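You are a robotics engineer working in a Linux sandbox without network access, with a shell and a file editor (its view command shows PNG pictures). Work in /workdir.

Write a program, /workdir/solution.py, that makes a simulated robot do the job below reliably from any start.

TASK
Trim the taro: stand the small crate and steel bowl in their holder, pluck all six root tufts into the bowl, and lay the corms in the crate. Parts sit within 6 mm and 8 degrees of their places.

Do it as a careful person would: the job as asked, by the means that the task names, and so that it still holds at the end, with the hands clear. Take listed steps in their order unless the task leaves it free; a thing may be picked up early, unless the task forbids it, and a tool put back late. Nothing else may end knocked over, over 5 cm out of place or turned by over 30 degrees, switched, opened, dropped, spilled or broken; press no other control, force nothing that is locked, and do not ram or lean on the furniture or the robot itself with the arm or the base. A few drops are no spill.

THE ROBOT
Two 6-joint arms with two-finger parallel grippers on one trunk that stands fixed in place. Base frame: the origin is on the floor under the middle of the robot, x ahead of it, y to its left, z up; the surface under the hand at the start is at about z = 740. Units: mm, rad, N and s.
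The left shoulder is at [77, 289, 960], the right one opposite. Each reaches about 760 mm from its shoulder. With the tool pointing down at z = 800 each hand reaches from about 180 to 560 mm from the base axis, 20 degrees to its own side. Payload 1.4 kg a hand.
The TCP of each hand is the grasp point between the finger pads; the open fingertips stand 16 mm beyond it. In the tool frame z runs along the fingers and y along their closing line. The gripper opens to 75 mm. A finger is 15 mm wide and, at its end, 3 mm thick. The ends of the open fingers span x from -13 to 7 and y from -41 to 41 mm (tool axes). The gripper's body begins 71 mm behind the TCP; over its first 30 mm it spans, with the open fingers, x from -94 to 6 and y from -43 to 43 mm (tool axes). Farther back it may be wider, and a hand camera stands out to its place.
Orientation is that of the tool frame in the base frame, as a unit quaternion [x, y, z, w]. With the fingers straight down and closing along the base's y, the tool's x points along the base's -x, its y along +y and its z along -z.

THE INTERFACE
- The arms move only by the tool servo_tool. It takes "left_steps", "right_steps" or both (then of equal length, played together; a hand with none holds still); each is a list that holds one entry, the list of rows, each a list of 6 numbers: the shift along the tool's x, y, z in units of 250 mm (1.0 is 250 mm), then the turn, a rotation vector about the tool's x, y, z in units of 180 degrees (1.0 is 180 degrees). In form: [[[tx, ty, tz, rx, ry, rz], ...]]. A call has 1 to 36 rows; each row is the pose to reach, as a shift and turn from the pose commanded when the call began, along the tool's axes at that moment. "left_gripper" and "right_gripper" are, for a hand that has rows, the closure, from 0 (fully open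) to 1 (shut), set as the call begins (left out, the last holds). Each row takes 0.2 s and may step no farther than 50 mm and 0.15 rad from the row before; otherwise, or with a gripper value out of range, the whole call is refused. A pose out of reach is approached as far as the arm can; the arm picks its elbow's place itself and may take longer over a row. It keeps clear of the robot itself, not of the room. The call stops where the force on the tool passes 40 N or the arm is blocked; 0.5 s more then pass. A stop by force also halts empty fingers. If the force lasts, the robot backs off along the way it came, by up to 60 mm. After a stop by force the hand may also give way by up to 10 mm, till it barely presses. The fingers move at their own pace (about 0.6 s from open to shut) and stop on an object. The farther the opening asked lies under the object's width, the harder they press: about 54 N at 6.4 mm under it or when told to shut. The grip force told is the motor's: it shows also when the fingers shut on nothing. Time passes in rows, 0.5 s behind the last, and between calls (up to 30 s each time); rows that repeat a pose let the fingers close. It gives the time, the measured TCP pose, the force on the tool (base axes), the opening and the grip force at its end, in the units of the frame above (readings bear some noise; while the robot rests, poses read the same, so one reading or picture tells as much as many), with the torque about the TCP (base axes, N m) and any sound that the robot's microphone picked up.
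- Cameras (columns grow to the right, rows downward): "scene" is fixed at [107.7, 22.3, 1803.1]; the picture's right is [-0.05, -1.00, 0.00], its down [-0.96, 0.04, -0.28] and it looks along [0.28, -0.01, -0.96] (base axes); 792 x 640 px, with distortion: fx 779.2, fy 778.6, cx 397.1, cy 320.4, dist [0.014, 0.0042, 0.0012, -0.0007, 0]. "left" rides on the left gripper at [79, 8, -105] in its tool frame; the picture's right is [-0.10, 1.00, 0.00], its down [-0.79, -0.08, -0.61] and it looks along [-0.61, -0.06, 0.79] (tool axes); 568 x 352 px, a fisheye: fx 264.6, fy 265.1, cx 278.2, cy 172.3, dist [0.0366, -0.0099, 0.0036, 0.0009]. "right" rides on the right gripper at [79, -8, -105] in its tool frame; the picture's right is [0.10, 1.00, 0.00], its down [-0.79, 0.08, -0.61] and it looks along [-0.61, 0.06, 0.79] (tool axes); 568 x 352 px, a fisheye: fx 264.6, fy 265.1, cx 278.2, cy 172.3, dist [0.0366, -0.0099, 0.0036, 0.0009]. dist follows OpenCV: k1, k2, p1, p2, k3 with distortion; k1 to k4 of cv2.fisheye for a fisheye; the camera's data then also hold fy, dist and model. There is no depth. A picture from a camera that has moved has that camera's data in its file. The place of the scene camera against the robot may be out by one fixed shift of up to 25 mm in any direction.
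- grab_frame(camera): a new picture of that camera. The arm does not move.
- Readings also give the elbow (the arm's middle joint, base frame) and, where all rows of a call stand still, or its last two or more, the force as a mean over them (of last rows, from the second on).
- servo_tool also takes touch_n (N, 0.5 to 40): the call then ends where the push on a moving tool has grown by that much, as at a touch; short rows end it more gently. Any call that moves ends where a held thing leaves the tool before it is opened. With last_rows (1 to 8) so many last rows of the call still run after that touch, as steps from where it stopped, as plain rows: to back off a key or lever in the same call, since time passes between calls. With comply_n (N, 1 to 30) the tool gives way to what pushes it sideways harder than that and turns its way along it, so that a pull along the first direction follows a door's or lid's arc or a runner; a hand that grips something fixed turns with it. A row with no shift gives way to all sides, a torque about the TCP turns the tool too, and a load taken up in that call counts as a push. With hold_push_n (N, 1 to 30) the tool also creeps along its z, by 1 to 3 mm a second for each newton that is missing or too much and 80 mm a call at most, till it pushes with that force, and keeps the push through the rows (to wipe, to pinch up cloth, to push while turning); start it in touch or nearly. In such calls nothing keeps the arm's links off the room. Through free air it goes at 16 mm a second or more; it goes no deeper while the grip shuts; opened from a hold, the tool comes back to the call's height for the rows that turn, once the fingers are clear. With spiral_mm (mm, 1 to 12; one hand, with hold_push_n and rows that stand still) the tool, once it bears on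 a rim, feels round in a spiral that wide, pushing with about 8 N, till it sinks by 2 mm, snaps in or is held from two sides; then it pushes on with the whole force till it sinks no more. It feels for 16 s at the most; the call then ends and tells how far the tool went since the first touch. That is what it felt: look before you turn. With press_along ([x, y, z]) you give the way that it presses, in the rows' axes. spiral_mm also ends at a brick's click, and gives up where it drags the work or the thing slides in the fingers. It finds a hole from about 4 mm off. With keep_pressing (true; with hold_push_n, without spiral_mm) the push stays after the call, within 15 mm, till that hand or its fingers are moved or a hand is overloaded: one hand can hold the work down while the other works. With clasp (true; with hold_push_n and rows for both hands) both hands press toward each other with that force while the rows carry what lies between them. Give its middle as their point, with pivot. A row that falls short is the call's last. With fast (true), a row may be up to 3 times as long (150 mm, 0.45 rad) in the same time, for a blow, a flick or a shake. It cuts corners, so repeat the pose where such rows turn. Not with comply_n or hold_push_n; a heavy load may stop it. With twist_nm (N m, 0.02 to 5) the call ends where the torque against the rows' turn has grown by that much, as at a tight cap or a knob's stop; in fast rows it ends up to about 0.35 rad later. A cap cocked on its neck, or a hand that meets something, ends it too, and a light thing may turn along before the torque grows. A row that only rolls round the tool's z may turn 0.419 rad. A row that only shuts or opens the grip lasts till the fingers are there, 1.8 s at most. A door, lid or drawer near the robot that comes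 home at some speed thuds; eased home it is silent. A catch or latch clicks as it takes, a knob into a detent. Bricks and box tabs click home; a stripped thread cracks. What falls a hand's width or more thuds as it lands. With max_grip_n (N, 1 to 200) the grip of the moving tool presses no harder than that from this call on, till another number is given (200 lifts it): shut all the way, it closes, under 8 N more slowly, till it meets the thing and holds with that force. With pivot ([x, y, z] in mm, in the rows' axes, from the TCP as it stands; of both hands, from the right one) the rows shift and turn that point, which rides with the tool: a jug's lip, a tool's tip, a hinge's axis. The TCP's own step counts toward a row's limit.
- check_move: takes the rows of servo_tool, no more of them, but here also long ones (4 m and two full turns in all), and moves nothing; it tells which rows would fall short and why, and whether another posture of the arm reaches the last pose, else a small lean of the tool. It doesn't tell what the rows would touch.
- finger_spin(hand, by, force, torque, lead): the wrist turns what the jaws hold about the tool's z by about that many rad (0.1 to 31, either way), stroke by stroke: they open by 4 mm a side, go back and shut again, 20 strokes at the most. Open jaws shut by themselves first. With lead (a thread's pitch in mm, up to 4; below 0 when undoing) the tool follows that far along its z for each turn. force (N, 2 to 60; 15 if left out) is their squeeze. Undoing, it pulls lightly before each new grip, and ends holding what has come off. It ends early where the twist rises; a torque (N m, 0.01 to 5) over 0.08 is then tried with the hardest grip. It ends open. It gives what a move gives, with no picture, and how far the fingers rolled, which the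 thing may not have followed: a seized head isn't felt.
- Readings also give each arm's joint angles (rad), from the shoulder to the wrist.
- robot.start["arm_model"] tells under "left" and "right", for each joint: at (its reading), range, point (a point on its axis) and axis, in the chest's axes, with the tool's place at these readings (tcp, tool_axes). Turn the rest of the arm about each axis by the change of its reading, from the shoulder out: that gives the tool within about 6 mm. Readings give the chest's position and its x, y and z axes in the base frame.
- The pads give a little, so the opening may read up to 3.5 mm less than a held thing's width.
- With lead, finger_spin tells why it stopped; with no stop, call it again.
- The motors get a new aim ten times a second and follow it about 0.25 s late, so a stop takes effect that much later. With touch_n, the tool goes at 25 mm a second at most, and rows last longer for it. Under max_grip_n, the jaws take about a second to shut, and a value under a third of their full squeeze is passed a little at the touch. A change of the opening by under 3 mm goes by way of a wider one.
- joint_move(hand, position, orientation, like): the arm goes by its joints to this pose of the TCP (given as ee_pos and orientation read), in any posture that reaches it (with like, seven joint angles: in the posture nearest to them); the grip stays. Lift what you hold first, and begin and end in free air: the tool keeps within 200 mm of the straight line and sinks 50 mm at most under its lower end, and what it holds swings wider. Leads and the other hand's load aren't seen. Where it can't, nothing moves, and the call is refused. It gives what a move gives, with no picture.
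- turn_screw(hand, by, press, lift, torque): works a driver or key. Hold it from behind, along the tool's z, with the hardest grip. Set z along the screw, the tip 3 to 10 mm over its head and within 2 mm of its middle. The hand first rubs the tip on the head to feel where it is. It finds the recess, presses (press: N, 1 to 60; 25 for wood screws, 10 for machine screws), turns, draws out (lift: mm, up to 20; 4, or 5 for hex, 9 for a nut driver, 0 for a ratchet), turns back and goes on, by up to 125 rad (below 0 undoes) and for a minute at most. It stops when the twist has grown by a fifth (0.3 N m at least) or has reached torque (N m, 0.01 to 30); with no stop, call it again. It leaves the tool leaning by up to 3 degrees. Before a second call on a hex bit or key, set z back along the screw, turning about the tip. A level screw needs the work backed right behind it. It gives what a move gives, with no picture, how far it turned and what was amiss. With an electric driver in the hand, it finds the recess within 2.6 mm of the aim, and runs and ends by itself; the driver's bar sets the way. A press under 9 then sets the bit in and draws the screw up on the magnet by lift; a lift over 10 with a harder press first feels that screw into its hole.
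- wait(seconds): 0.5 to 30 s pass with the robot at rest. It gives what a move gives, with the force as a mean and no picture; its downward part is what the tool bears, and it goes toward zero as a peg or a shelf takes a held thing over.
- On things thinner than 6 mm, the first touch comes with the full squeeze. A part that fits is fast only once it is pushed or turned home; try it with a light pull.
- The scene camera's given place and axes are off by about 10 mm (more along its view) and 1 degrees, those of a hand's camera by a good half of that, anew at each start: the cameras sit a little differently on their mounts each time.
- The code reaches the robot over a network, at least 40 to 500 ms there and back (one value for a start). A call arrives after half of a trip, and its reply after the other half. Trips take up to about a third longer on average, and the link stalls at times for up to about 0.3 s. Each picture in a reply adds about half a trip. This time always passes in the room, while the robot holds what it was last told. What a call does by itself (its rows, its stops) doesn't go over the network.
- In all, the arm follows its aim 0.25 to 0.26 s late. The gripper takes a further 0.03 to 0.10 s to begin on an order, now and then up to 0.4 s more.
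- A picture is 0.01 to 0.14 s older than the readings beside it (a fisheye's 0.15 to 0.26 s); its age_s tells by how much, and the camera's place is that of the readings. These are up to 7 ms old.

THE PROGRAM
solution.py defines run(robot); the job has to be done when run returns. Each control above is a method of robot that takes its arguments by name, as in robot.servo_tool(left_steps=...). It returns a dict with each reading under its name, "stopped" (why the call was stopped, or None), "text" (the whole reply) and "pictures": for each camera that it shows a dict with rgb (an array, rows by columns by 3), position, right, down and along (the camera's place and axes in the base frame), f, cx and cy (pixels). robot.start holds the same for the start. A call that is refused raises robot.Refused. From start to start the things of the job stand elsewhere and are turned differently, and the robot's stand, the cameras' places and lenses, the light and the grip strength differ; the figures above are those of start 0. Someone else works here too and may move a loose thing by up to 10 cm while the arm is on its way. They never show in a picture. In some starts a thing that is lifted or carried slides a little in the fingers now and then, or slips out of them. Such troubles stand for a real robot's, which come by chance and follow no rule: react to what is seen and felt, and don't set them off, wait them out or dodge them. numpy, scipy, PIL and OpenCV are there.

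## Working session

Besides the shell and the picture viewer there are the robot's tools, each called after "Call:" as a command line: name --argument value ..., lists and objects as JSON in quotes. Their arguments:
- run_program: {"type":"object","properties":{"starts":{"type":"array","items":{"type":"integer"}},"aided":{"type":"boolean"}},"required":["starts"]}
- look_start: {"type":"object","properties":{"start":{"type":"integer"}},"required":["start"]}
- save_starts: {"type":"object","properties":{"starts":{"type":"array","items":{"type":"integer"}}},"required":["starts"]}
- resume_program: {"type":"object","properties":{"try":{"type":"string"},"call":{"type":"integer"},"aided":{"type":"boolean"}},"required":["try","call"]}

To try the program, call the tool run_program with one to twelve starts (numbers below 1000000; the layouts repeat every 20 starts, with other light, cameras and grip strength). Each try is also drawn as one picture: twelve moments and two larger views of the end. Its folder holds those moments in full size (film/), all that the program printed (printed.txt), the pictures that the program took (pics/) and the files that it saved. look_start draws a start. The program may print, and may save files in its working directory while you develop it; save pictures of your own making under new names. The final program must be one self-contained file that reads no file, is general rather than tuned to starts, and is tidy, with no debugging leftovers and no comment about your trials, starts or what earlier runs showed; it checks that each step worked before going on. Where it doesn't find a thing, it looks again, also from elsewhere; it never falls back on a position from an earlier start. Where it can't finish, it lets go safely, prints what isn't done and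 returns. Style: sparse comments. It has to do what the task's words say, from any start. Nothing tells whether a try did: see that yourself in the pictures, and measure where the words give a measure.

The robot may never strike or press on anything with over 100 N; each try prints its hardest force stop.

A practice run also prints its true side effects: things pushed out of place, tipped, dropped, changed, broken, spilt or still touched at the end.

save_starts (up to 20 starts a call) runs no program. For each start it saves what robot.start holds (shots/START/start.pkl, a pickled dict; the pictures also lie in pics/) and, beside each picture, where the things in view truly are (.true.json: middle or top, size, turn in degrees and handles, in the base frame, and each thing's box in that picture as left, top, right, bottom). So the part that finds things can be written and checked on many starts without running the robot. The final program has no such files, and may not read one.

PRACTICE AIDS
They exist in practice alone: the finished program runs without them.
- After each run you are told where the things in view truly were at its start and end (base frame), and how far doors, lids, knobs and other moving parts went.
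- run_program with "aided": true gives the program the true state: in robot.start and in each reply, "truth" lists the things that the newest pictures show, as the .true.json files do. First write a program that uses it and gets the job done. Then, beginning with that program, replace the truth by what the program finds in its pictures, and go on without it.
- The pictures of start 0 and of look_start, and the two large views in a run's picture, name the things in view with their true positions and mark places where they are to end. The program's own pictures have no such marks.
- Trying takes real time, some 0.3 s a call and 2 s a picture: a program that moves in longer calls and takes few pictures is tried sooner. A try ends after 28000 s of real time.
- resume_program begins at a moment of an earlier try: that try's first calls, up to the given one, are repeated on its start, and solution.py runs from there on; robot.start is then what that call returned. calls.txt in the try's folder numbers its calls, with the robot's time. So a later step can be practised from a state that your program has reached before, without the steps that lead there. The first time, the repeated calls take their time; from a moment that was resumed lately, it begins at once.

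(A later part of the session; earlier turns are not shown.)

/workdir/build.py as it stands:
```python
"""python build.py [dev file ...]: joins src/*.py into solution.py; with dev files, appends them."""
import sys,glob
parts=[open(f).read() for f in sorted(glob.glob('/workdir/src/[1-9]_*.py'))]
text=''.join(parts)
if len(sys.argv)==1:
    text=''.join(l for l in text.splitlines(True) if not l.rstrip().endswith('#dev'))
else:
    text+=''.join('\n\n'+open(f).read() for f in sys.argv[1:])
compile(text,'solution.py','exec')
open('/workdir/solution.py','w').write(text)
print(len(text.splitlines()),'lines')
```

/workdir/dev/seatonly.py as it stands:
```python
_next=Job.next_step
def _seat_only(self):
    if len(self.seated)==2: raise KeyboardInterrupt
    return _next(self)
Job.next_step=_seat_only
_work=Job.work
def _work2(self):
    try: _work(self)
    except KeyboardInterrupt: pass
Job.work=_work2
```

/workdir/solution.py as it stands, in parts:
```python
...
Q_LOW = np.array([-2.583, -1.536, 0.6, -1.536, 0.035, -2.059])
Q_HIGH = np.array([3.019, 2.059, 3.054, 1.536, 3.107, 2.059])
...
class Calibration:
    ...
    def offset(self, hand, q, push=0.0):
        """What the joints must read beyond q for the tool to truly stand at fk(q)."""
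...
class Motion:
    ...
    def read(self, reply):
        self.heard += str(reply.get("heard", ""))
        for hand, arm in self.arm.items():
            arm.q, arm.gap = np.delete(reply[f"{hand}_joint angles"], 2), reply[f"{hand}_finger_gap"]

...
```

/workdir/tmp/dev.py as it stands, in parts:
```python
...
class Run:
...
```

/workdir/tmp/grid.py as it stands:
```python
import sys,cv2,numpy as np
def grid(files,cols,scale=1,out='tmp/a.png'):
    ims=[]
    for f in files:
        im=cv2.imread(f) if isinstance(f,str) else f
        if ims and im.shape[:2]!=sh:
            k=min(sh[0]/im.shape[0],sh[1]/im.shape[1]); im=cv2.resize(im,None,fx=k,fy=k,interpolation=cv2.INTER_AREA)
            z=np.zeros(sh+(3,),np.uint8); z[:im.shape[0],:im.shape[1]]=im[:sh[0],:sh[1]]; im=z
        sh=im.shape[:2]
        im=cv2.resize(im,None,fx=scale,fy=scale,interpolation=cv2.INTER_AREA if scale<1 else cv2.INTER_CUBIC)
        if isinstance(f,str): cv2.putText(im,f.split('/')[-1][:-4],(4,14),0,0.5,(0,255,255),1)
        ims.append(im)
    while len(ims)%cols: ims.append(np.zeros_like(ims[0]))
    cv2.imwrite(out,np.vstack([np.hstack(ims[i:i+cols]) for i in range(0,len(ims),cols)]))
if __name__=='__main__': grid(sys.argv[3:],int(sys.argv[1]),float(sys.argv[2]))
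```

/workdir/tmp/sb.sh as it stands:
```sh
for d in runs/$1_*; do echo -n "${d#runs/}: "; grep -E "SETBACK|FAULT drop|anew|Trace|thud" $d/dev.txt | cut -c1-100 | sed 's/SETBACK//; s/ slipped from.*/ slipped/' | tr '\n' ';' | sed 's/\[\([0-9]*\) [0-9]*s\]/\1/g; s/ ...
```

View /workdir/runs/023_start406/film.png

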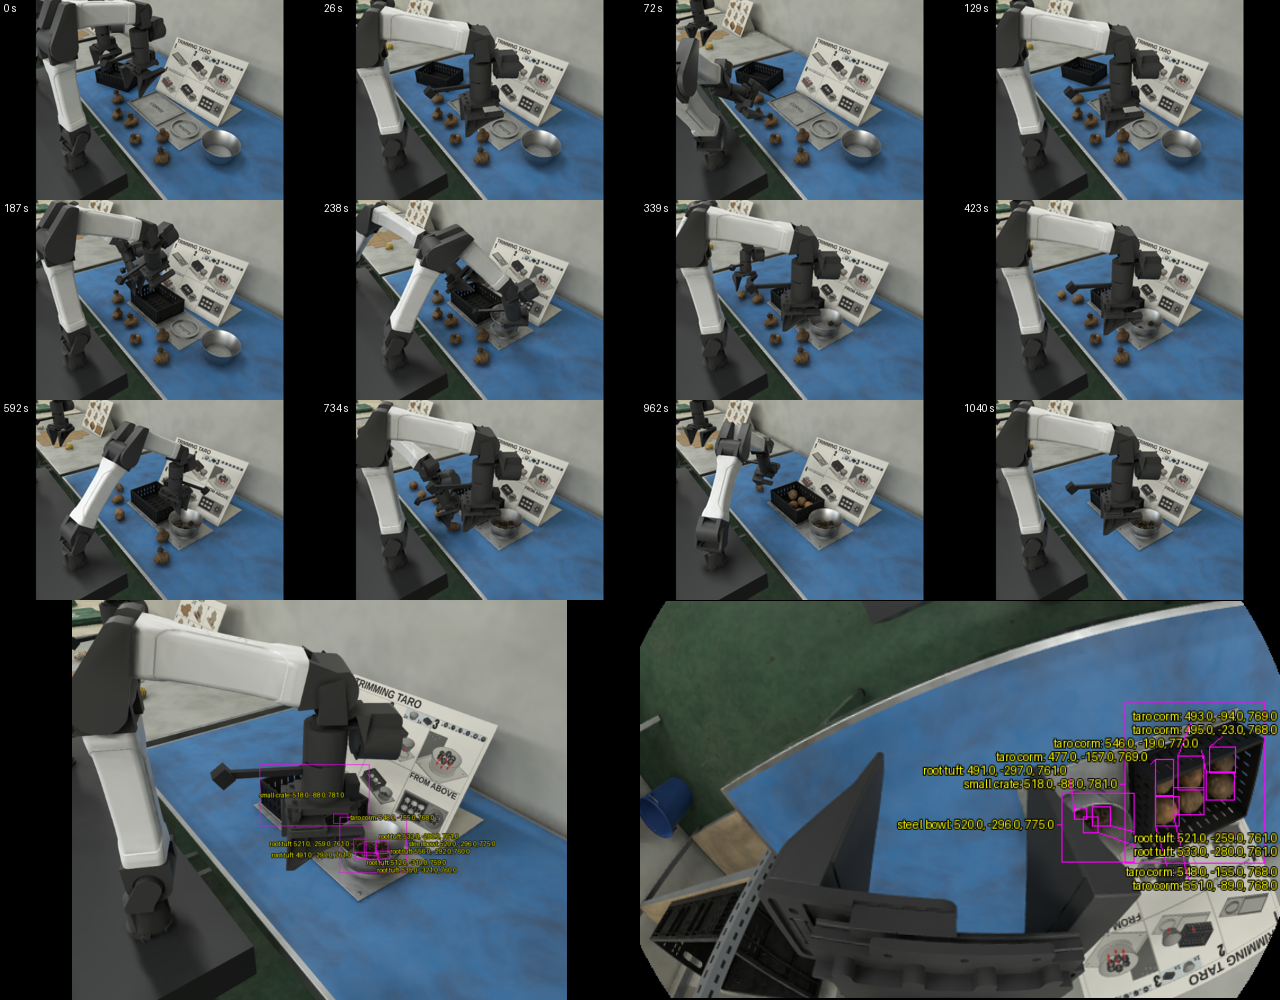

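```bash
cd /workdir && d=runs/023_start406/pics && python tmp/grid.py 2 1 $d/173_right.png $d/176_right.png $d/187_left.png $d/193_right.png $d/207_left.png $d/209_left.png; sed -n 150,166p runs/023_start406/calls.txt | tr '\n' ';'
```

```text
150 373.3 s servo_tool;151 374.3 s servo_tool;152 376.3 s servo_tool;153 380.8 s servo_tool;154 384.6 s servo_tool;155 384.8 s grab_frame;156 387.7 s servo_tool;157 387.8 s grab_frame;158 390.7 s servo_tool;159 390.8 s grab_frame;160 394.8 s servo_tool;161 394.9 s grab_frame;162 397.8 s servo_tool;163 397.9 s grab_frame;164 400.8 s servo_tool;165 400.9 s grab_frame;166 407.4 s servo_tool;
```

View /workdir/tmp/a.png

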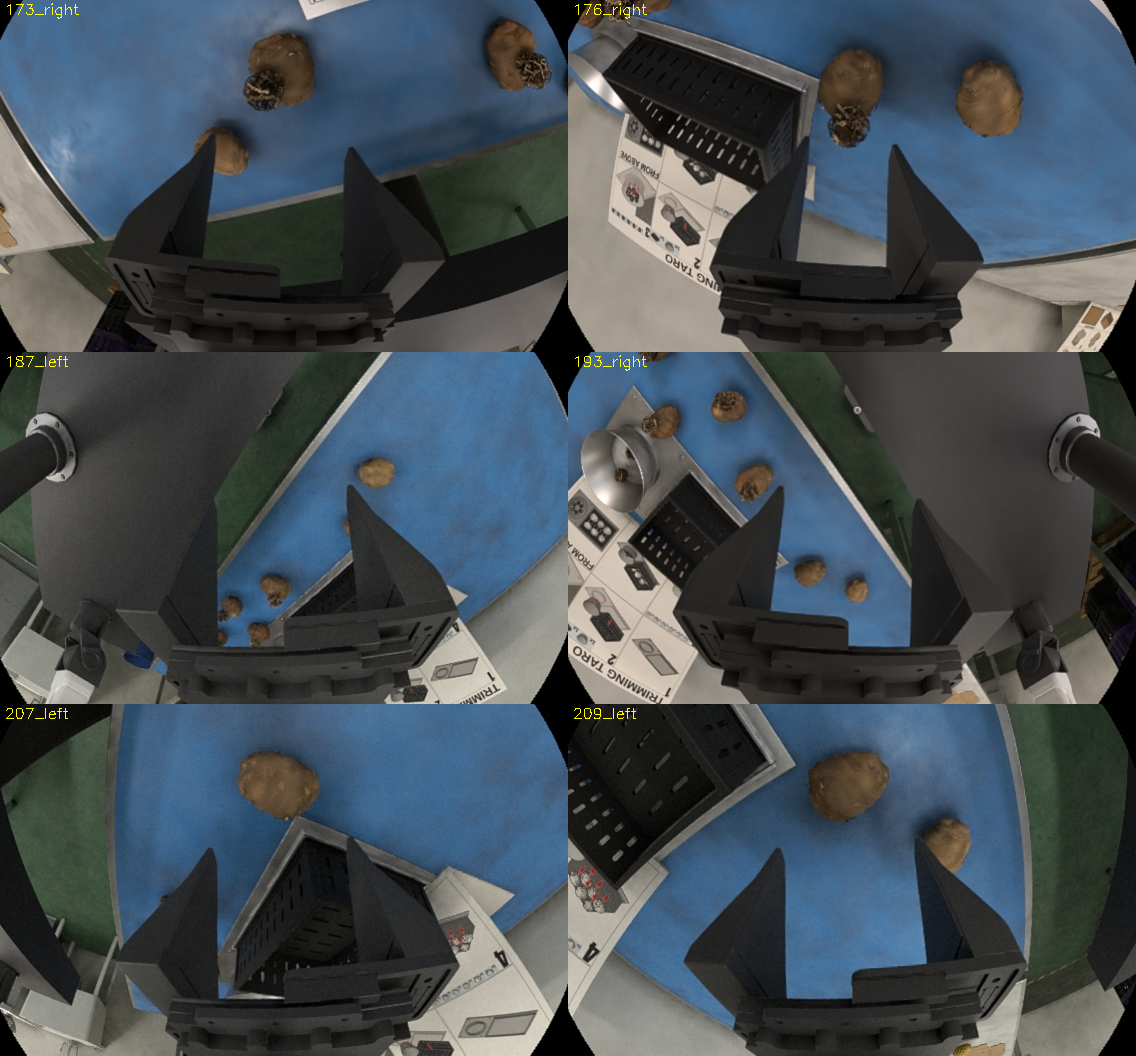

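Call:
run_program --starts '[408,409,410,411,412,413,414,415]'

```text
start 408: the program ran to its end; ended at 1290 s after 435 calls; force stops 0; side effects: none; picture: runs/024_start408/film.png
truly, at the start (base frame, mm): small crate middle [585.0, 366.0, 777.0], turned 47.0 degrees; steel bowl middle [753.0, -477.0, 771.0], turned 50.0 degrees; taro corm middle [519.0, 164.0, 761.0], turned 27.0 degrees; root tuft middle [513.0, 173.0, 796.0], turned 27.0 degrees; taro corm middle [427.0, 54.0, 760.0], turned 15.0 degrees; root tuft middle [429.0, 43.0, 791.0], turned 15.0 degrees; taro corm middle [450.0, -28.0, 759.0], turned 2.0 degrees; root tuft middle [449.0, -27.0, 793.0], turned 2.0 degrees; taro corm middle [454.0, -218.0, 758.0], turned -8.0 degrees; root tuft middle [446.0, -229.0, 786.0], turned -8.0 degrees; taro corm middle [536.0, -338.0, 760.0], turned -108.0 degrees; root tuft middle [533.0, -333.0, 794.0], turned -108.0 degrees; taro corm middle [433.0, -315.0, 759.0], turned 19.0 degrees; root tuft middle [428.0, -302.0, 789.0], turned 19.0 degrees
truly, at the end (base frame, mm): small crate middle [618.0, 10.0, 781.0], turned -90.0 degrees; steel bowl middle [619.0, -196.0, 775.0], turned 68.0 degrees; taro corm middle [648.0, -42.0, 769.0], turned 165.0 degrees; root tuft middle [601.0, -229.0, 761.0], turned 38.0 degrees; taro corm middle [593.0, 79.0, 769.0], turned -4.0 degrees; root tuft middle [612.0, -183.0, 760.0], turned -24.0 degrees; taro corm middle [587.0, -48.0, 768.0], turned -21.0 degrees; root tuft middle [656.0, -196.0, 761.0], turned -18.0 degrees; taro corm middle [657.0, 0.0, 768.0], turned 109.0 degrees; root tuft middle [633.0, -207.0, 760.0], turned 48.0 degrees; taro corm middle [651.0, 64.0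, 769.0], turned -164.0 degrees; root tuft middle [633.0, -160.0, 763.0], turned 18.0 degrees; taro corm middle [601.0, 2.0, 768.0], turned -160.0 degrees; root tuft middle [591.0, -199.0, 761.0], turned 26.0 degrees
Setback: the bowl is not where it was
Done.

start 409: the program ran to its end; ended at 994 s after 406 calls; force stops 0; side effects: none; picture: runs/024_start409/film.png
truly, at the start (base frame, mm): small crate middle [368.0, 500.0, 777.0], turned -67.0 degrees; steel bowl middle [360.0, -319.0, 771.0], turned -170.0 degrees; taro corm middle [206.0, 259.0, 761.0], turned -12.0 degrees; root tuft middle [207.0, 270.0, 796.0], turned -12.0 degrees; taro corm middle [227.0, 154.0, 760.0], turned 15.0 degrees; root tuft middle [229.0, 143.0, 791.0], turned 15.0 degrees; taro corm middle [250.0, 72.0, 759.0], turned 2.0 degrees; root tuft middle [249.0, 73.0, 793.0], turned 2.0 degrees; taro corm middle [281.0, -48.0, 758.0], turned -4.0 degrees; root tuft middle [273.0, -60.0, 786.0], turned -4.0 degrees; taro corm middle [204.0, -325.0, 760.0], turned -179.0 degrees; root tuft middle [208.0, -321.0, 794.0], turned -179.0 degrees; taro corm middle [231.0, -162.0, 759.0], turned 15.0 degrees; root tuft middle [227.0, -148.0, 789.0], turned 15.0 degrees; leaflet middle [656.0, 122.0, 873.0], turned -98.0 degrees
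truly, at the end (base frame, mm): small crate middle [416.0, 110.0, 781.0], turned -90.0 degrees; steel bowl middle [419.0, -95.0, 775.0], turned -159.0 degrees; taro corm middle [448.0, 173.0, 769.0], turned -93.0 degrees; root tuft middle [399.0, -125.0, 761.0], turned 93.0 degrees; taro corm middle [389.0, 103.0, 769.0], turned 79.0 degrees; root tuft middle [397.0, -68.0, 760.0], turned 110.0 degrees; taro corm middle [446.0, 105.0, 769.0], turned 77.0 degrees; root tuft middle [425.0, -104.0, 760.0], turned 140.0 degrees; taro corm middle [450.0, 37.0, 768.0], turned 56.0 degrees; root tuft middle [450.0, -80.0, 759.0], turned 20.0 degrees; taro corm middle [383.0, 40.0, 769.0], turned -91.0 degrees; root tuft middle [431.0, -61.0, 763.0], turned -128.0 degrees; taro corm middle [386.0, 171.0, 768.0], turned -81.0 degrees; root tuft middle [384.0, -99.0, 760.0], turned 77.0 degrees
Done.

start 410: the program ran to its end; ended at 976 s after 388 calls; force stops 0; side effects: none; picture: runs/024_start410/film.png
truly, at the start (base frame, mm): small crate middle [657.0, 372.0, 777.0], turned -83.0 degrees; steel bowl middle [627.0, -356.0, 771.0], turned -158.0 degrees; taro corm middle [519.0, 199.0, 761.0], turned -15.0 degrees; root tuft middle [520.0, 209.0, 796.0], turned -15.0 degrees; taro corm middle [427.0, 54.0, 760.0], turned 15.0 degrees; root tuft middle [429.0, 43.0, 791.0], turned 15.0 degrees; taro corm middle [450.0, -28.0, 759.0], turned 2.0 degrees; root tuft middle [449.0, -27.0, 793.0], turned 2.0 degrees; taro corm middle [491.0, -109.0, 758.0], turned -9.0 degrees; root tuft middle [482.0, -119.0, 786.0], turned -9.0 degrees; taro corm middle [437.0, -396.0, 760.0], turned 148.0 degrees; root tuft middle [443.0, -394.0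, 794.0], turned 148.0 degrees; taro corm middle [435.0, -225.0, 759.0], turned 45.0 degrees; root tuft middle [424.0, -214.0, 789.0], turned 45.0 degrees
truly, at the end (base frame, mm): small crate middle [617.0, 12.0, 781.0], turned -90.0 degrees; steel bowl middle [620.0, -195.0, 775.0], turned -151.0 degrees; taro corm middle [586.0, 73.0, 769.0], turned -165.0 degrees; root tuft middle [614.0, -229.0, 760.0], turned 98.0 degrees; taro corm middle [590.0, 1.0, 769.0], turned 138.0 degrees; root tuft middle [622.0, -174.0, 760.0], turned -48.0 degrees; taro corm middle [591.0, -59.0, 769.0], turned 177.0 degrees; root tuft middle [658.0, -192.0, 761.0], turned -4.0 degrees; taro corm middle [644.0, 64.0, 768.0], turned 61.0 degrees; root tuft middle [635.0, -202.0, 761.0], turned 33.0 degrees; taro corm middle [647.0, 10.0, 769.0], turned -165.0 degrees; root tuft middle [586.0, -210.0, 760.0], turned -132.0 degrees; taro corm middle [658.0, -49.0, 768.0], turned -113.0 degrees; root tuft middle [601.0, -191.0, 761.0], turned 11.0 degrees
Done.

start 411: the program ran to its end; ended at 1183 s after 482 calls; force stops 0; side effects: none; picture: runs/024_start411/film.png
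truly, at the start (base frame, mm): small crate middle [380.0, 252.0, 777.0], turned -103.0 degrees; steel bowl middle [526.0, -451.0, 771.0], turned 137.0 degrees; taro corm middle [384.0, 76.0, 761.0], turned 0.0 degrees; root tuft middle [383.0, 87.0, 796.0], turned 0.0 degrees; taro corm middle [277.0, -46.0, 760.0], turned 15.0 degrees; root tuft middle [279.0, -57.0, 791.0], turned 15.0 degrees; taro corm middle [300.0, -128.0, 759.0], turned 2.0 degrees; root tuft middle [299.0, -127.0, 793.0], turned 2.0 degrees; taro corm middle [283.0, -205.0, 758.0], turned -32.0 degrees; root tuft middle [271.0, -211.0, 786.0], turned -32.0 degrees; taro corm middle [254.0, -284.0, 760.0], turned 0.0 degrees; root tuft middle [250.0, -288.0, 794.0], turned 0.0 degrees; taro corm middle [347.0, -375.0, 759.0], turned -12.0 degrees; root tuft middle [350.0, -361.0, 789.0], turned -12.0 degrees; leaflet middle [710.0, -89.0, 873.0], turned -103.0 degrees
truly, at the end (base frame, mm): small crate middle [468.0, -89.0, 781.0], turned -91.0 degrees; steel bowl middle [468.0, -296.0, 775.0], turned 174.0 degrees; taro corm middle [428.0, -162.0, 769.0], turned -103.0 degrees; root tuft middle [435.0, -279.0, 761.0], turned -36.0 degrees; taro corm middle [431.0, -94.0, 769.0], turned 89.0 degrees; root tuft middle [501.0, -295.0, 760.0], turned -18.0 degrees; taro corm middle [515.0, -157.0, 768.0], turned 92.0 degrees; root tuft middle [463.0, -333.0, 761.0], turned -73.0 degrees; taro corm middle [443.0, -41.0, 768.0], turned -73.0 degrees; root tuft middle [465.0, -276.0, 760.0], turned -2.0 degrees; taro corm middle [509.0, -95.0, 769.0], turned -91.0 degrees; root tuft middle [458.0, -301.0, 759.0], turned -61.0 degrees; taro corm middle [491.0, -32.0, 768.0], turned 112.0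 degrees; root tuft middle [493.0, -322.0, 760.0], turned -63.0 degrees
Setback: right hand out of reach, approached as far as the arm can
Setback: something keeps the fingers from the bowl
Done.

start 412: the program ran to its end; ended at 1039 s after 405 calls; force stops 0; side effects: none; picture: runs/024_start412/film.png
truly, at the start (base frame, mm): small crate middle [481.0, 358.0, 777.0], turned 42.0 degrees; steel bowl middle [432.0, -458.0, 771.0], turned 22.0 degrees; taro corm middle [500.0, 162.0, 761.0], turned 24.0 degrees; root tuft middle [494.0, 172.0, 796.0], turned 24.0 degrees; taro corm middle [377.0, 54.0, 760.0], turned 15.0 degrees; root tuft middle [379.0, 43.0, 791.0], turned 15.0 degrees; taro corm middle [400.0, -28.0, 759.0], turned 2.0 degrees; root tuft middle [399.0, -27.0, 793.0], turned 2.0 degrees; taro corm middle [403.0, -119.0, 758.0], turned -48.0 degrees; root tuft middle [389.0, -122.0, 786.0], turned -48.0 degrees; taro corm middle [541.0, -292.0, 760.0], turned 136.0 degrees; root tuft middle [547.0, -292.0, 794.0], turned 136.0 degrees; taro corm middle [435.0, -308.0, 759.0], turned 0.0 degrees; root tuft middle [435.0, -294.0, 789.0], turned 0.0 degrees
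truly, at the end (base frame, mm): small crate middle [568.0, 8.0, 781.0], turned -90.0 degrees; steel bowl middle [568.0, -194.0, 775.0], turned 86.0 degrees; taro corm middle [605.0, -57.0, 769.0], turned -126.0 degrees; root tuft middle [538.0, -170.0, 761.0], turned -37.0 degrees; taro corm middle [537.0, 72.0, 769.0], turned 80.0 degrees; root tuft middle [568.0, -163.0, 760.0], turned -88.0 degrees; taro corm middle [543.0, -60.0, 769.0], turned 158.0 degrees; root tuft middle [599.0, -212.0, 761.0], turned -43.0 degrees; taro corm middle [539.0, 7.0, 769.0], turned 147.0 degrees; root tuft middle [560.0, -227.0, 759.0], turned 9.0 degrees; taro corm middle [602.0, 75.0, 769.0], turned -87.0 degrees; root tuft middle [604.0, -182.0, 760.0], turned -91.0 degrees; taro corm middle [599.0, 10.0, 768.0], turned -76.0 degrees; root tuft middle [562.0, -197.0, 761.0], turned 12.0 degrees
Done.

start 413: the program ran to its end; ended at 998 s after 394 calls; force stops 0; side effects: none; picture: runs/024_start413/film.png
truly, at the start (base frame, mm): small crate middle [487.0, 381.0, 777.0], turned 115.0 degrees; steel bowl middle [502.0, -532.0, 771.0], turned -103.0 degrees; taro corm middle [470.0, 156.0, 761.0], turned -4.0 degrees; root tuft middle [469.0, 167.0, 796.0], turned -4.0 degrees; taro corm middle [327.0, 54.0, 760.0], turned 15.0 degrees; root tuft middle [329.0, 43.0, 791.0], turned 15.0 degrees; taro corm middle [350.0, -28.0, 759.0], turned 2.0 degrees; root tuft middle [349.0, -27.0, 793.0], turned 2.0 degrees; taro corm middle [402.0, -215.0, 758.0], turned 0.0 degrees; root tuft middle [395.0, -227.0, 786.0], turned 0.0 degrees; taro corm middle [510.0, -326.0, 760.0], turned 21.0 degrees; root tuft middle [508.0, -331.0, 794.0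], turned 21.0 degrees; taro corm middle [322.0, -305.0, 759.0], turned 17.0 degrees; root tuft middle [318.0, -291.0, 789.0], turned 17.0 degrees
truly, at the end (base frame, mm): small crate middle [516.0, 10.0, 781.0], turned 90.0 degrees; steel bowl middle [519.0, -196.0, 775.0], turned -64.0 degrees; taro corm middle [565.0, 71.0, 769.0], turned 80.0 degrees; root tuft middle [519.0, -189.0, 761.0], turned 126.0 degrees; taro corm middle [484.0, -63.0, 769.0], turned -7.0 degrees; root tuft middle [494.0, -211.0, 760.0], turned 19.0 degrees; taro corm middle [498.0, 74.0, 769.0], turned -107.0 degrees; root tuft middle [553.0, -196.0, 761.0], turned 18.0 degrees; taro corm middle [551.0, 6.0, 768.0], turned -77.0 degrees; root tuft middle [532.0, -227.0, 760.0], turned -42.0 degrees; taro corm middle [551.0, -51.0, 769.0], turned -97.0 degrees; root tuft middle [497.0, -165.0, 761.0], turned -15.0 degrees; taro corm middle [489.0, 13.0, 768.0], turned 154.0 degrees; root tuft middle [520.0, -158.0, 761.0], turned 109.0 degrees
Done.

start 414: the program ran to its end; ended at 1072 s after 397 calls; force stops 0; side effects: none; picture: runs/024_start414/film.png
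truly, at the start (base frame, mm): small crate middle [484.0, 322.0, 777.0], turned -167.0 degrees; steel bowl middle [554.0, -432.0, 771.0], turned -7.0 degrees; taro corm middle [473.0, 150.0, 761.0], turned -4.0 degrees; root tuft middle [473.0, 161.0, 796.0], turned -4.0 degrees; taro corm middle [377.0, 54.0, 760.0], turned 15.0 degrees; root tuft middle [379.0, 43.0, 791.0], turned 15.0 degrees; taro corm middle [400.0, -28.0, 759.0], turned 2.0 degrees; root tuft middle [399.0, -27.0, 793.0], turned 2.0 degrees; taro corm middle [350.0, -104.0, 758.0], turned -24.0 degrees; root tuft middle [339.0, -112.0, 786.0], turned -24.0 degrees; taro corm middle [503.0, -301.0, 760.0], turned 33.0 degrees; root tuft middle [503.0, -307.0, 794.0], turned 33.0 degrees; taro corm middle [396.0, -284.0, 759.0], turned 52.0 degrees; root tuft middle [385.0, -275.0, 789.0], turned 52.0 degrees
truly, at the end (base frame, mm): small crate middle [569.0, 7.0, 781.0], turned 90.0 degrees; steel bowl middle [569.0, -194.0, 775.0], turned 31.0 degrees; taro corm middle [537.0, -60.0, 769.0], turned 179.0 degrees; root tuft middle [572.0, -219.0, 761.0], turned 148.0 degrees; taro corm middle [541.0, 3.0, 770.0], turned -3.0 degrees; root tuft middle [574.0, -160.0, 760.0], turned -91.0 degrees; taro corm middle [545.0, 72.0, 769.0], turned 169.0 degrees; root tuft middle [606.0, -192.0, 761.0], turned 11.0 degrees; taro corm middle [603.0, -56.0, 769.0], turned 54.0 degrees; root tuft middle [577.0, -186.0, 760.0], turned 139.0 degrees; taro corm middle [605.0, 71.0, 769.0], turned -82.0 degrees; root tuft middle [546.0, -179.0, 760.0], turned -23.0 degrees; taro corm middle [596.0, 9.0, 768.0], turned -78.0 degrees; root tuft middle [549.0, -203.0, 761.0], turned -26.0 degrees
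Done.

start 415: the program ran to its end; ended at 910 s after 385 calls; force stops 0; side effects: none; picture: runs/024_start415/film.png
truly, at the start (base frame, mm): small crate middle [449.0, 298.0, 777.0], turned 81.0 degrees; steel bowl middle [476.0, -452.0, 771.0], turned 99.0 degrees; taro corm middle [263.0, 157.0, 761.0], turned -5.0 degrees; root tuft middle [263.0, 168.0, 796.0], turned -5.0 degrees; taro corm middle [277.0, 54.0, 760.0], turned 15.0 degrees; root tuft middle [279.0, 43.0, 791.0], turned 15.0 degrees; taro corm middle [300.0, -28.0, 759.0], turned 2.0 degrees; root tuft middle [299.0, -27.0, 793.0], turned 2.0 degrees; taro corm middle [348.0, -166.0, 758.0], turned -33.0 degrees; root tuft middle [336.0, -172.0, 786.0], turned -33.0 degrees; taro corm middle [295.0, -402.0, 760.0], turned 63.0 degrees; root tuft middle [297.0, -408.0, 794.0], turned 63.0 degrees; taro corm middle [405.0, -296.0, 759.0], turned -1.0 degrees; root tuft middle [405.0, -281.0, 789.0], turned -1.0 degrees; leaflet middle [713.0, -186.0, 873.0], turned -85.0 degrees
truly, at the end (base frame, mm): small crate middle [468.0, 7.0, 781.0], turned 90.0 degrees; steel bowl middle [469.0, -196.0, 775.0], turned 138.0 degrees; taro corm middle [442.0, -61.0, 769.0], turned 172.0 degrees; root tuft middle [432.0, -199.0, 761.0], turned -69.0 degrees; taro corm middle [438.0, 72.0, 769.0], turned -69.0 degrees; root tuft middle [501.0, -205.0, 760.0], turned -47.0 degrees; taro corm middle [497.0, -65.0, 768.0], turned 91.0 degrees; root tuft middle [487.0, -165.0, 761.0], turned 76.0 degrees; taro corm middle [501.0, 2.0, 768.0], turned -61.0 degrees; root tuft middle [471.0, -215.0, 760.0], turned -76.0 degrees; taro corm middle [501.0, 72.0, 769.0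], turned -82.0 degrees; root tuft middle [458.0, -174.0, 760.0], turned 121.0 degrees; taro corm middle [439.0, 6.0, 768.0], turned 96.0 degrees; root tuft middle [475.0, -191.0, 760.0], turned 53.0 degrees
Done.
```

```bash
cd /workdir; cmp solution.py sol_clean_023.py && echo same; ls runs/024_start411/pics | grep png | tr '\n' ' ' | cut -c1-1300; echo; sed -n 40,150p runs/024_start411/calls.txt | sed 's/servo_tool/S/;s/grab_frame/G/;s/ s / /' | tr '\n' ';'
```

```text
same
000_left.png 000_right.png 000_scene.png 005_left.png 008_left.png 010_left.png 013_right.png 015_right.png 018_right.png 021_left.png 023_left.png 026_left.png 029_left.png 031_left.png 034_left.png 038_right.png 040_right.png 046_left.png 048_left.png 051_left.png 053_right.png 056_right.png 058_right.png 061_left.png 063_left.png 066_left.png 068_left.png 071_left.png 074_left.png 078_right.png 080_right.png 083_right.png 085_right.png 088_right.png 091_right.png 095_left.png 097_left.png 107_right.png 108_left.png 114_right.png 118_left.png 121_left.png 124_right.png 126_right.png 129_right.png 131_right.png 142_left.png 144_left.png 147_left.png 149_right.png 151_right.png 153_right.png 156_left.png 159_right.png 161_right.png 175_left.png 176_right.png 181_left.png 186_right.png 188_right.png 191_left.png 194_left.png 197_right.png 199_right.png 208_left.png 224_left.png 228_right.png 230_right.png 233_right.png 243_left.png 258_left.png 262_right.png 264_right.png 266_right.png 276_left.png 291_left.png 296_right.png 298_right.png 300_right.png 308_left.png 323_left.png 327_right.png 329_right.png 331_right.png 340_left.png 353_left.png 358_right.png 360_right.png 362_right.png 374_left.png 391_left.png 395_right.png 399_left.png 401_left.png 418_left.png 421_right.png 423

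40 91.8 S;41 92.0 G;42 95.0 S;43 95.3 G;44 98.4 S;45 98.6 G;46 105.4 S;47 105.6 G;48 109.8 S;49 110.1 G;50 113.5 S;51 113.8 G;52 119.5 S;53 119.7 G;54 123.8 S;55 124.0 G;56 128.1 S;57 128.3 G;58 132.8 S;59 139.2 S;60 139.4 G;61 142.9 S;62 143.1 G;63 148.6 S;64 148.8 G;65 156.3 S;66 156.5 G;67 163.6 S;68 163.8 G;69 168.1 S;70 168.3 G;71 173.1 S;72 191.0 S;73 191.2 G;74 196.3 S;75 196.5 G;76 198.5 S;77 199.7 S;78 201.2 S;79 208.2 S;80 209.7 S;81 211.2 S;82 214.5 S;83 214.7 G;84 215.0 G;85 220.0 S;86 221.5 S;87 223.5 S;88 225.8 S;89 226.0 G;90 228.9 S;91 231.6 S;92 232.9 S;93 233.1 G;94 238.7 S;95 238.9 G;96 243.0 S;97 246.4 S;98 246.6 G;99 250.6 S;100 250.8 G;101 254.8 S;102 255.0 G;103 260.5 S;104 260.7 G;105 262.2 S;106 263.9 S;107 265.5 S;108 267.0 S;109 268.5 S;110 270.1 S;111 271.8 S;112 274.8 S;113 278.7 S;114 278.9 G;115 282.0 S;116 282.3 G;117 285.3 S;118 285.5 G;119 289.6 S;120 289.8 G;121 292.9 S;122 293.1 G;123 296.2 S;124 296.4 G;125 302.6 S;126 302.8 G;127 309.6 S;128 313.6 S;129 313.9 G;130 317.1 S;131 317.4 G;132 318.8 S;133 320.6 S;134 322.1 S;135 323.6 S;136 325.2 S;137 326.3 S;138 327.8 S;139 331.4 S;140 332.9 S;141 334.4 S;142 341.4 S;143 341.6 G;144 341.9 G;145 345.7 S;146 347.0 S;147 348.2 S;148 350.5 S;149 350.7 G;150 357.2 S;
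```

View /workdir/runs/024_start411/film.png

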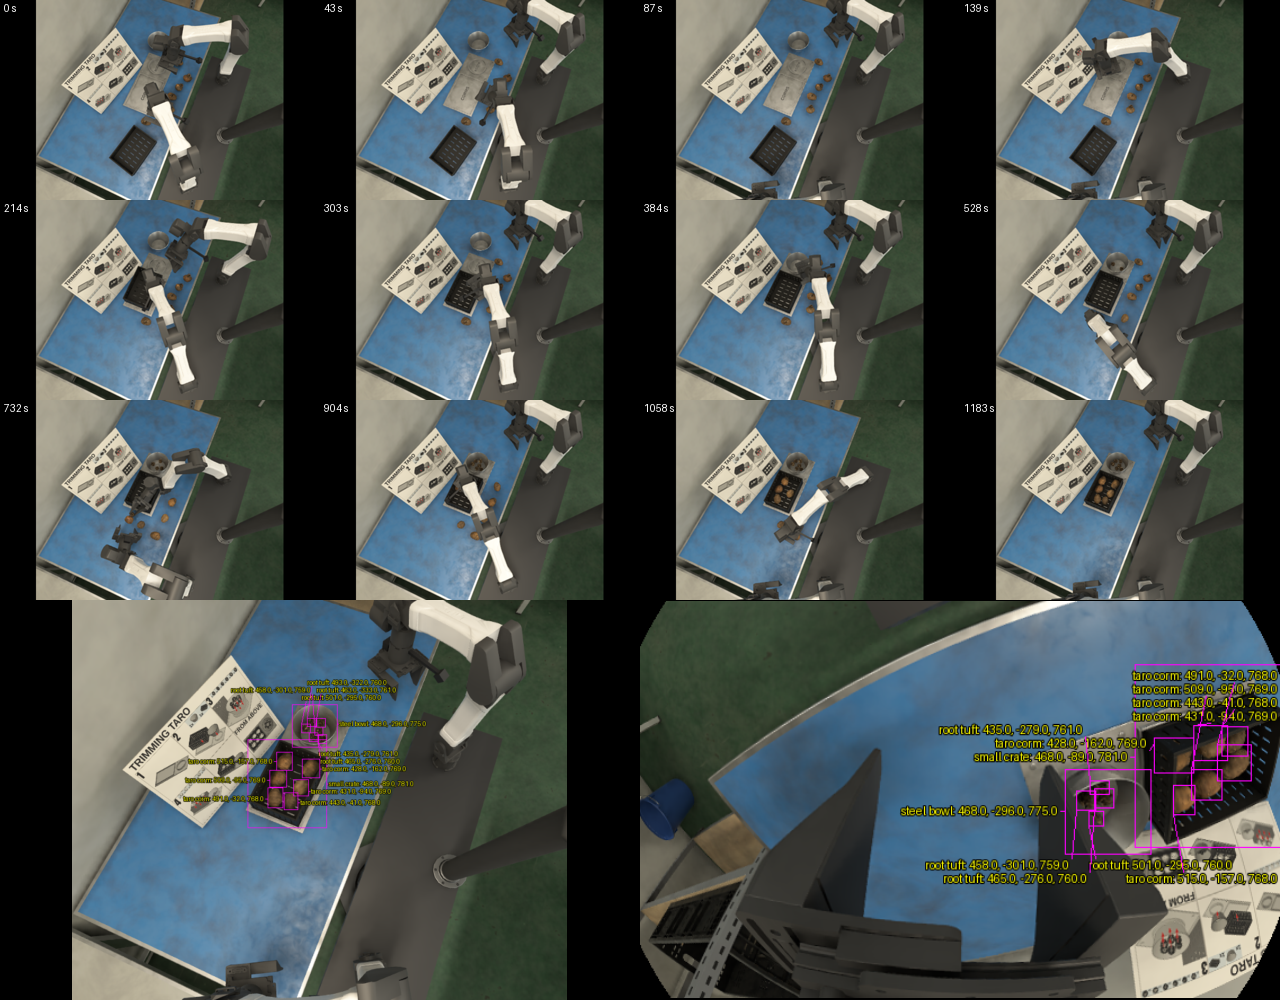

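```bash
cd /workdir && d=runs/024_start411/pics && python tmp/grid.py 2 1 $d/129_right.png $d/131_right.png $d/159_right.png $d/161_right.png $d/175_left.png $d/176_right.png
```

```text
(no output)
```

View /workdir/tmp/a.png

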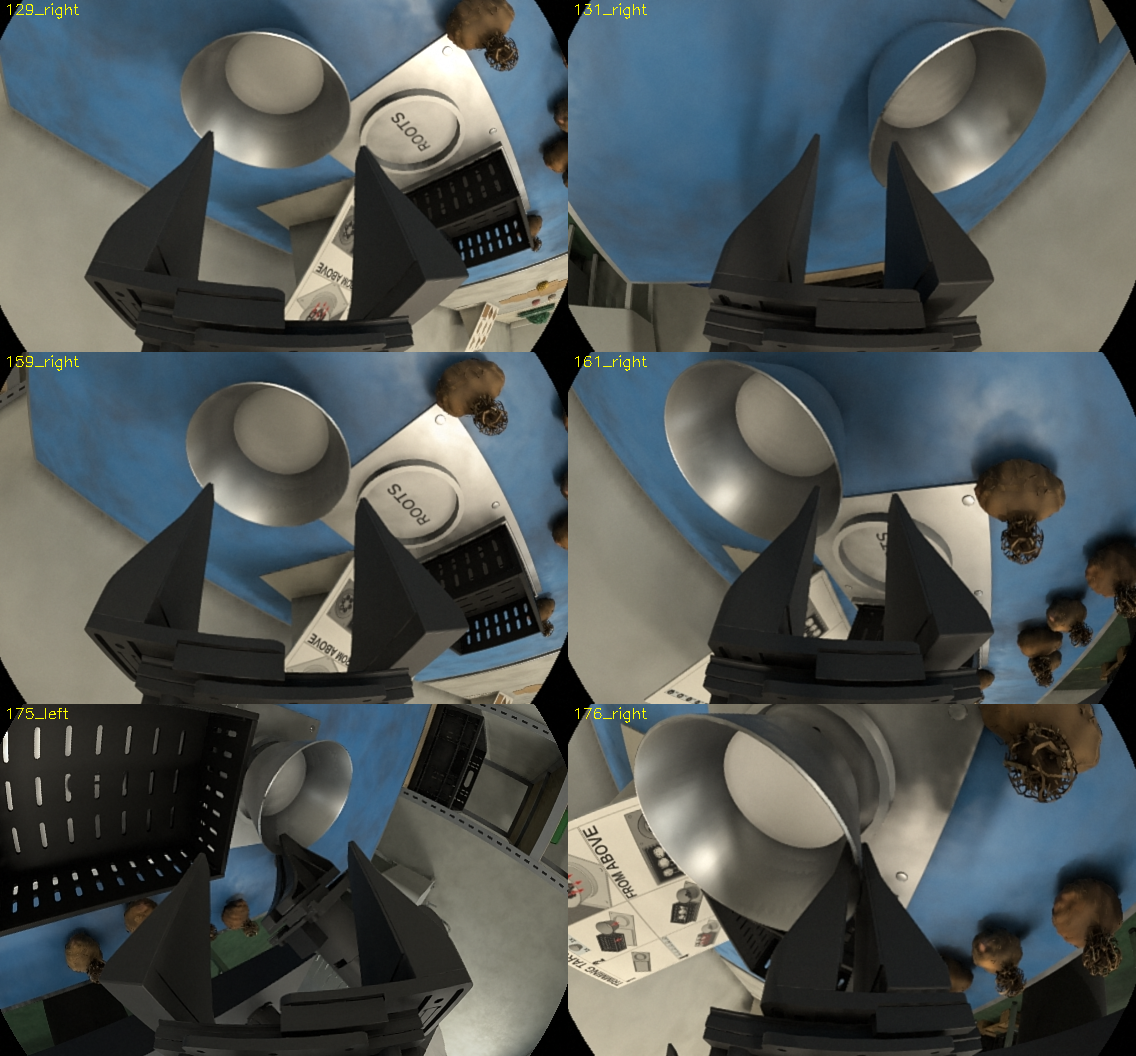

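```bash
cd /workdir && python build.py dev/log.py dev/seatonly.py
```

```text
2170 lines
```

Call:
run_program --starts '[411,408]' --aided true

```text
start 411: the program ran to its end; ended at 337 s after 135 calls; force stops 0; side effects: none; picture: runs/025_start411/film.png
truly, at the start (base frame, mm): small crate middle [380.0, 252.0, 777.0], turned -103.0 degrees; steel bowl middle [526.0, -451.0, 771.0], turned 137.0 degrees; taro corm middle [384.0, 76.0, 761.0], turned 0.0 degrees; root tuft middle [383.0, 87.0, 796.0], turned 0.0 degrees; taro corm middle [277.0, -46.0, 760.0], turned 15.0 degrees; root tuft middle [279.0, -57.0, 791.0], turned 15.0 degrees; taro corm middle [300.0, -128.0, 759.0], turned 2.0 degrees; root tuft middle [299.0, -127.0, 793.0], turned 2.0 degrees; taro corm middle [283.0, -205.0, 758.0], turned -32.0 degrees; root tuft middle [271.0, -211.0, 786.0], turned -32.0 degrees; taro corm middle [254.0, -284.0, 760.0], turned 0.0 degrees; root tuft middle [250.0, -288.0, 794.0], turned 0.0 degrees; taro corm middle [347.0, -375.0, 759.0], turned -12.0 degrees; root tuft middle [350.0, -361.0, 789.0], turned -12.0 degrees; leaflet middle [710.0, -89.0, 873.0], turned -103.0 degrees
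truly, at the end (base frame, mm): small crate middle [469.0, -92.0, 781.0], turned -90.0 degrees; steel bowl middle [469.0, -296.0, 775.0], turned 161.0 degrees; taro corm middle [384.0, 76.0, 761.0], turned 0.0 degrees; root tuft middle [383.0, 87.0, 796.0], turned 0.0 degrees; taro corm middle [277.0, -46.0, 760.0], turned 15.0 degrees; root tuft middle [279.0, -57.0, 791.0], turned 15.0 degrees; taro corm middle [300.0, -128.0, 759.0], turned 2.0 degrees; root tuft middle [299.0, -127.0, 793.0], turned 2.0 degrees; taro corm middle [283.0, -205.0, 758.0], turned -32.0 degrees; root tuft middle [271.0, -211.0, 786.0], turned -32.0 degrees; taro corm middle [254.0, -284.0, 760.0], turned 0.0 degrees; root tuft middle [250.0, -288.0, 794.0], turned 0.0 degrees; taro corm middle [347.0, -375.0, 759.0], turned -12.0 degrees; root tuft middle [350.0, -361.0, 789.0], turned -12.0 degrees
0 tufts are seen in the bowl; 0 corms are seen in the crate

start 408: the program ran to its end; ended at 355 s after 120 calls; force stops 0; side effects: none; picture: runs/025_start408/film.png
truly, at the start (base frame, mm): small crate middle [585.0, 366.0, 777.0], turned 47.0 degrees; steel bowl middle [753.0, -477.0, 771.0], turned 50.0 degrees; taro corm middle [519.0, 164.0, 761.0], turned 27.0 degrees; root tuft middle [513.0, 173.0, 796.0], turned 27.0 degrees; taro corm middle [427.0, 54.0, 760.0], turned 15.0 degrees; root tuft middle [429.0, 43.0, 791.0], turned 15.0 degrees; taro corm middle [450.0, -28.0, 759.0], turned 2.0 degrees; root tuft middle [449.0, -27.0, 793.0], turned 2.0 degrees; taro corm middle [454.0, -218.0, 758.0], turned -8.0 degrees; root tuft middle [446.0, -229.0, 786.0], turned -8.0 degrees; taro corm middle [536.0, -338.0, 760.0], turned -108.0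 degrees; root tuft middle [533.0, -333.0, 794.0], turned -108.0 degrees; taro corm middle [433.0, -315.0, 759.0], turned 19.0 degrees; root tuft middle [428.0, -302.0, 789.0], turned 19.0 degrees
truly, at the end (base frame, mm): small crate middle [619.0, 12.0, 781.0], turned -90.0 degrees; steel bowl middle [620.0, -195.0, 775.0], turned 50.0 degrees; taro corm middle [519.0, 164.0, 761.0], turned 27.0 degrees; root tuft middle [513.0, 173.0, 796.0], turned 27.0 degrees; taro corm middle [427.0, 54.0, 760.0], turned 15.0 degrees; root tuft middle [429.0, 43.0, 791.0], turned 15.0 degrees; taro corm middle [450.0, -28.0, 759.0], turned 2.0 degrees; root tuft middle [449.0, -27.0, 793.0], turned 2.0 degrees; taro corm middle [454.0, -218.0, 758.0], turned -8.0 degrees; root tuft middle [446.0, -229.0, 786.0], turned -8.0 degrees; taro corm middle [536.0, -338.0, 760.0], turned -108.0 degrees; root tuft middle [533.0, -333.0, 794.0], turned -108.0 degrees; taro corm middle [433.0, -315.0, 759.0], turned 19.0 degrees; root tuft middle [428.0, -302.0, 789.0], turned 19.0 degrees
0 tufts are seen in the bowl; 0 corms are seen in the crate
```

```bash
cd /workdir && python build.py && cmp solution.py sol_clean_023.py && echo same; bash tmp/sb.sh 025; grep -h "STOP\|settle\|SETBACK\|learnt\|fingers " runs/025_start411/dev.txt | cut -c1-220; grep -h "SETBACK\|vessel bowl" runs/025_start408/dev.txt | cut -c1-120; cat > tmp/q411.py <<'E'
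exec(open('/workdir/tmp/dev.py').read())
r=Run('025_start411')
print(r.cal.offset('right',np.array([0.3,0.7,1.4,0.7,1.5,0])),Q_LOW,Q_HIGH)
for i,(n,a,rep) in enumerate(r.log,1):
    if any('out of reach' in k for k in rep):
        print(i,rep['text'] if 'text' in rep else [(k,v) for k,v in rep.items() if 'reach' in k],np.delete(rep['right_joint angles'],2))
E
python tmp/q411.py
```

```text
2064 lines
same
025_start408: 44 the crate is not where it was;
025_start411: 32 right hand out of reach, approached as far as the arm can;
[32 74s] STOP time: 74.3
[32 74s] SETBACK right hand out of reach, approached as far as the arm can
[71 174s] fingers left 0.43 [ 0.51 -1.88  8.25]
[71 174s] fingers right 0.53 [-3.02 -1.13 11.02]
[71 174s] learnt share 0.88 [array([ 0.59,  1.13, -0.5 ]), array([-0.05, -0.39, -0.38])]
[77 204s]     settle 2.1 -> 1.7 in 1
[81 216s]     settle 3.4 -> 1.8 in 1
[109 275s]     settle 9.3 -> 1.9 in 3
[114 284s]     settle 6.9 -> 2.1 in 2
[40 111s]   vessel bowl share 0.90 [ 754.08 -480.22  739.95]
[44 142s] SETBACK the crate is not where it was
[58 176s]   vessel bowl share 0.99 [ 752.27 -474.28  739.83]
[-0.011  0.041 -0.054  0.079 -0.02  -0.006] [-2.583 -1.536  0.6   -1.536  0.035 -2.059] [3.019 2.059 3.054 1.536 3.107 2.059]
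32 [('right hand out of reach, approached as far as the arm can', "row 13 (row 13: the arm would meet the robot's body; short by 4.0 mm and 0.14 rad)")] [ 0.124 -0.539  2.498  0.749  1.433 -0.227]
```

```bash
cd /workdir && python tmp/lint.py; grep -n -i "note(\|#dev\|truth\|open(\|pickle\|debug\|trial\|start [0-9]" solution.py; echo "--- comments:"; grep -n "#" solution.py | cut -c1-130; sed -n 1,45p solution.py
```

```text
unused top ['run']
stored only set()
undefined top x
undefined top y
0 lines over 120 []
--- comments:
17:# Sizes of the things of the job; places on the holder count from its middle.
33:# The elbow is kept bent: in a straight arm the joints' friction reads as a large force.
49:# ---------------------------------------------------------------- geometry
140:# ---------------------------------------------------------------- arms
242:# ---------------------------------------------------------------- pictures
522:# ---------------------------------------------------------------- calibration
680:# ---------------------------------------------------------------- things
791:# ---------------------------------------------------------------- planning
908:# ---------------------------------------------------------------- finding things
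1163:# ---------------------------------------------------------------- moving
1432:# ---------------------------------------------------------------- grips
1666:# ---------------------------------------------------------------- the job
"""Trim the taro.

The arms calibrate themselves on the holder, seat the crate and the bowl in it,
pluck each tuft hand against hand, and then lay the corms in the crate.
Units are mm, rad and N; poses are 4x4 matrices.
"""
import itertools
from contextlib import suppress
from functools import cached_property, partial

import cv2
import numpy as np
from scipy.optimize import least_squares
from scipy.spatial.distance import cdist
from scipy.spatial.transform import Rotation

# Sizes of the things of the job; places on the holder count from its middle.
TABLE_Z = 740.0
TABLE_TOP = np.array([36.0, 0.0, 0.0]), np.array([293.0, 615.0, 9.0])
PLATE = np.array([196.0, 410.0, 3.0])
RIM_HEIGHT = 13.0
FRAME_AT, RING_AT = np.array([0.0, 80.0, 3.0]), np.array([0.0, -125.0, 3.0])
CRATE, CRATE_WALL, CRATE_FLOOR = np.array([160.0, 220.0, 75.0]), 6.5, 5.0
BOWL_FOOT, BOWL_RIM, BOWL_HEIGHT = 50.0, 71.5, 63.0
CARD_WIDTH, CARD_SLANT, CARD_LEAN = 420.0, 305.0, 0.515
CORM_LONG, CORM_SHORT, TUFT_RADIUS, TUFT_OUT = 29.0, 22.0, 12.5, 34.0
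CORM_COUNT = 6
CELLS = np.array([[x, y] for x in (31.0, -31.0) for y in (-66.0, 0.0, 66.0)])

SIDE = {"left": 1.0, "right": -1.0}
OTHER = {"left": "right", "right": "left"}
OPEN, CORM_OPENING, TUFT_OPENING, WALL_OPENING = 75.0, 68.0, 46.0, 36.0
# The elbow is kept bent: in a straight arm the joints' friction reads as a large force.
Q_LOW = np.array([-2.583, -1.536, 0.6, -1.536, 0.035, -2.059])
Q_HIGH = np.array([3.019, 2.059, 3.054, 1.536, 3.107, 2.059])
UPPER_ARM, FOREARM, FOREARM_BEND = 264.0, np.hypot(245.0, 60.0), np.arctan2(60.0, 245.0)
UP = np.array([0.0, 0.0, 1.0])
DOWN = np.diag([-1.0, 1.0, -1.0])


class Setback(Exception):
    """A step did not work out; the job looks again and goes on from what it sees."""


class NoPose(Setback):
```

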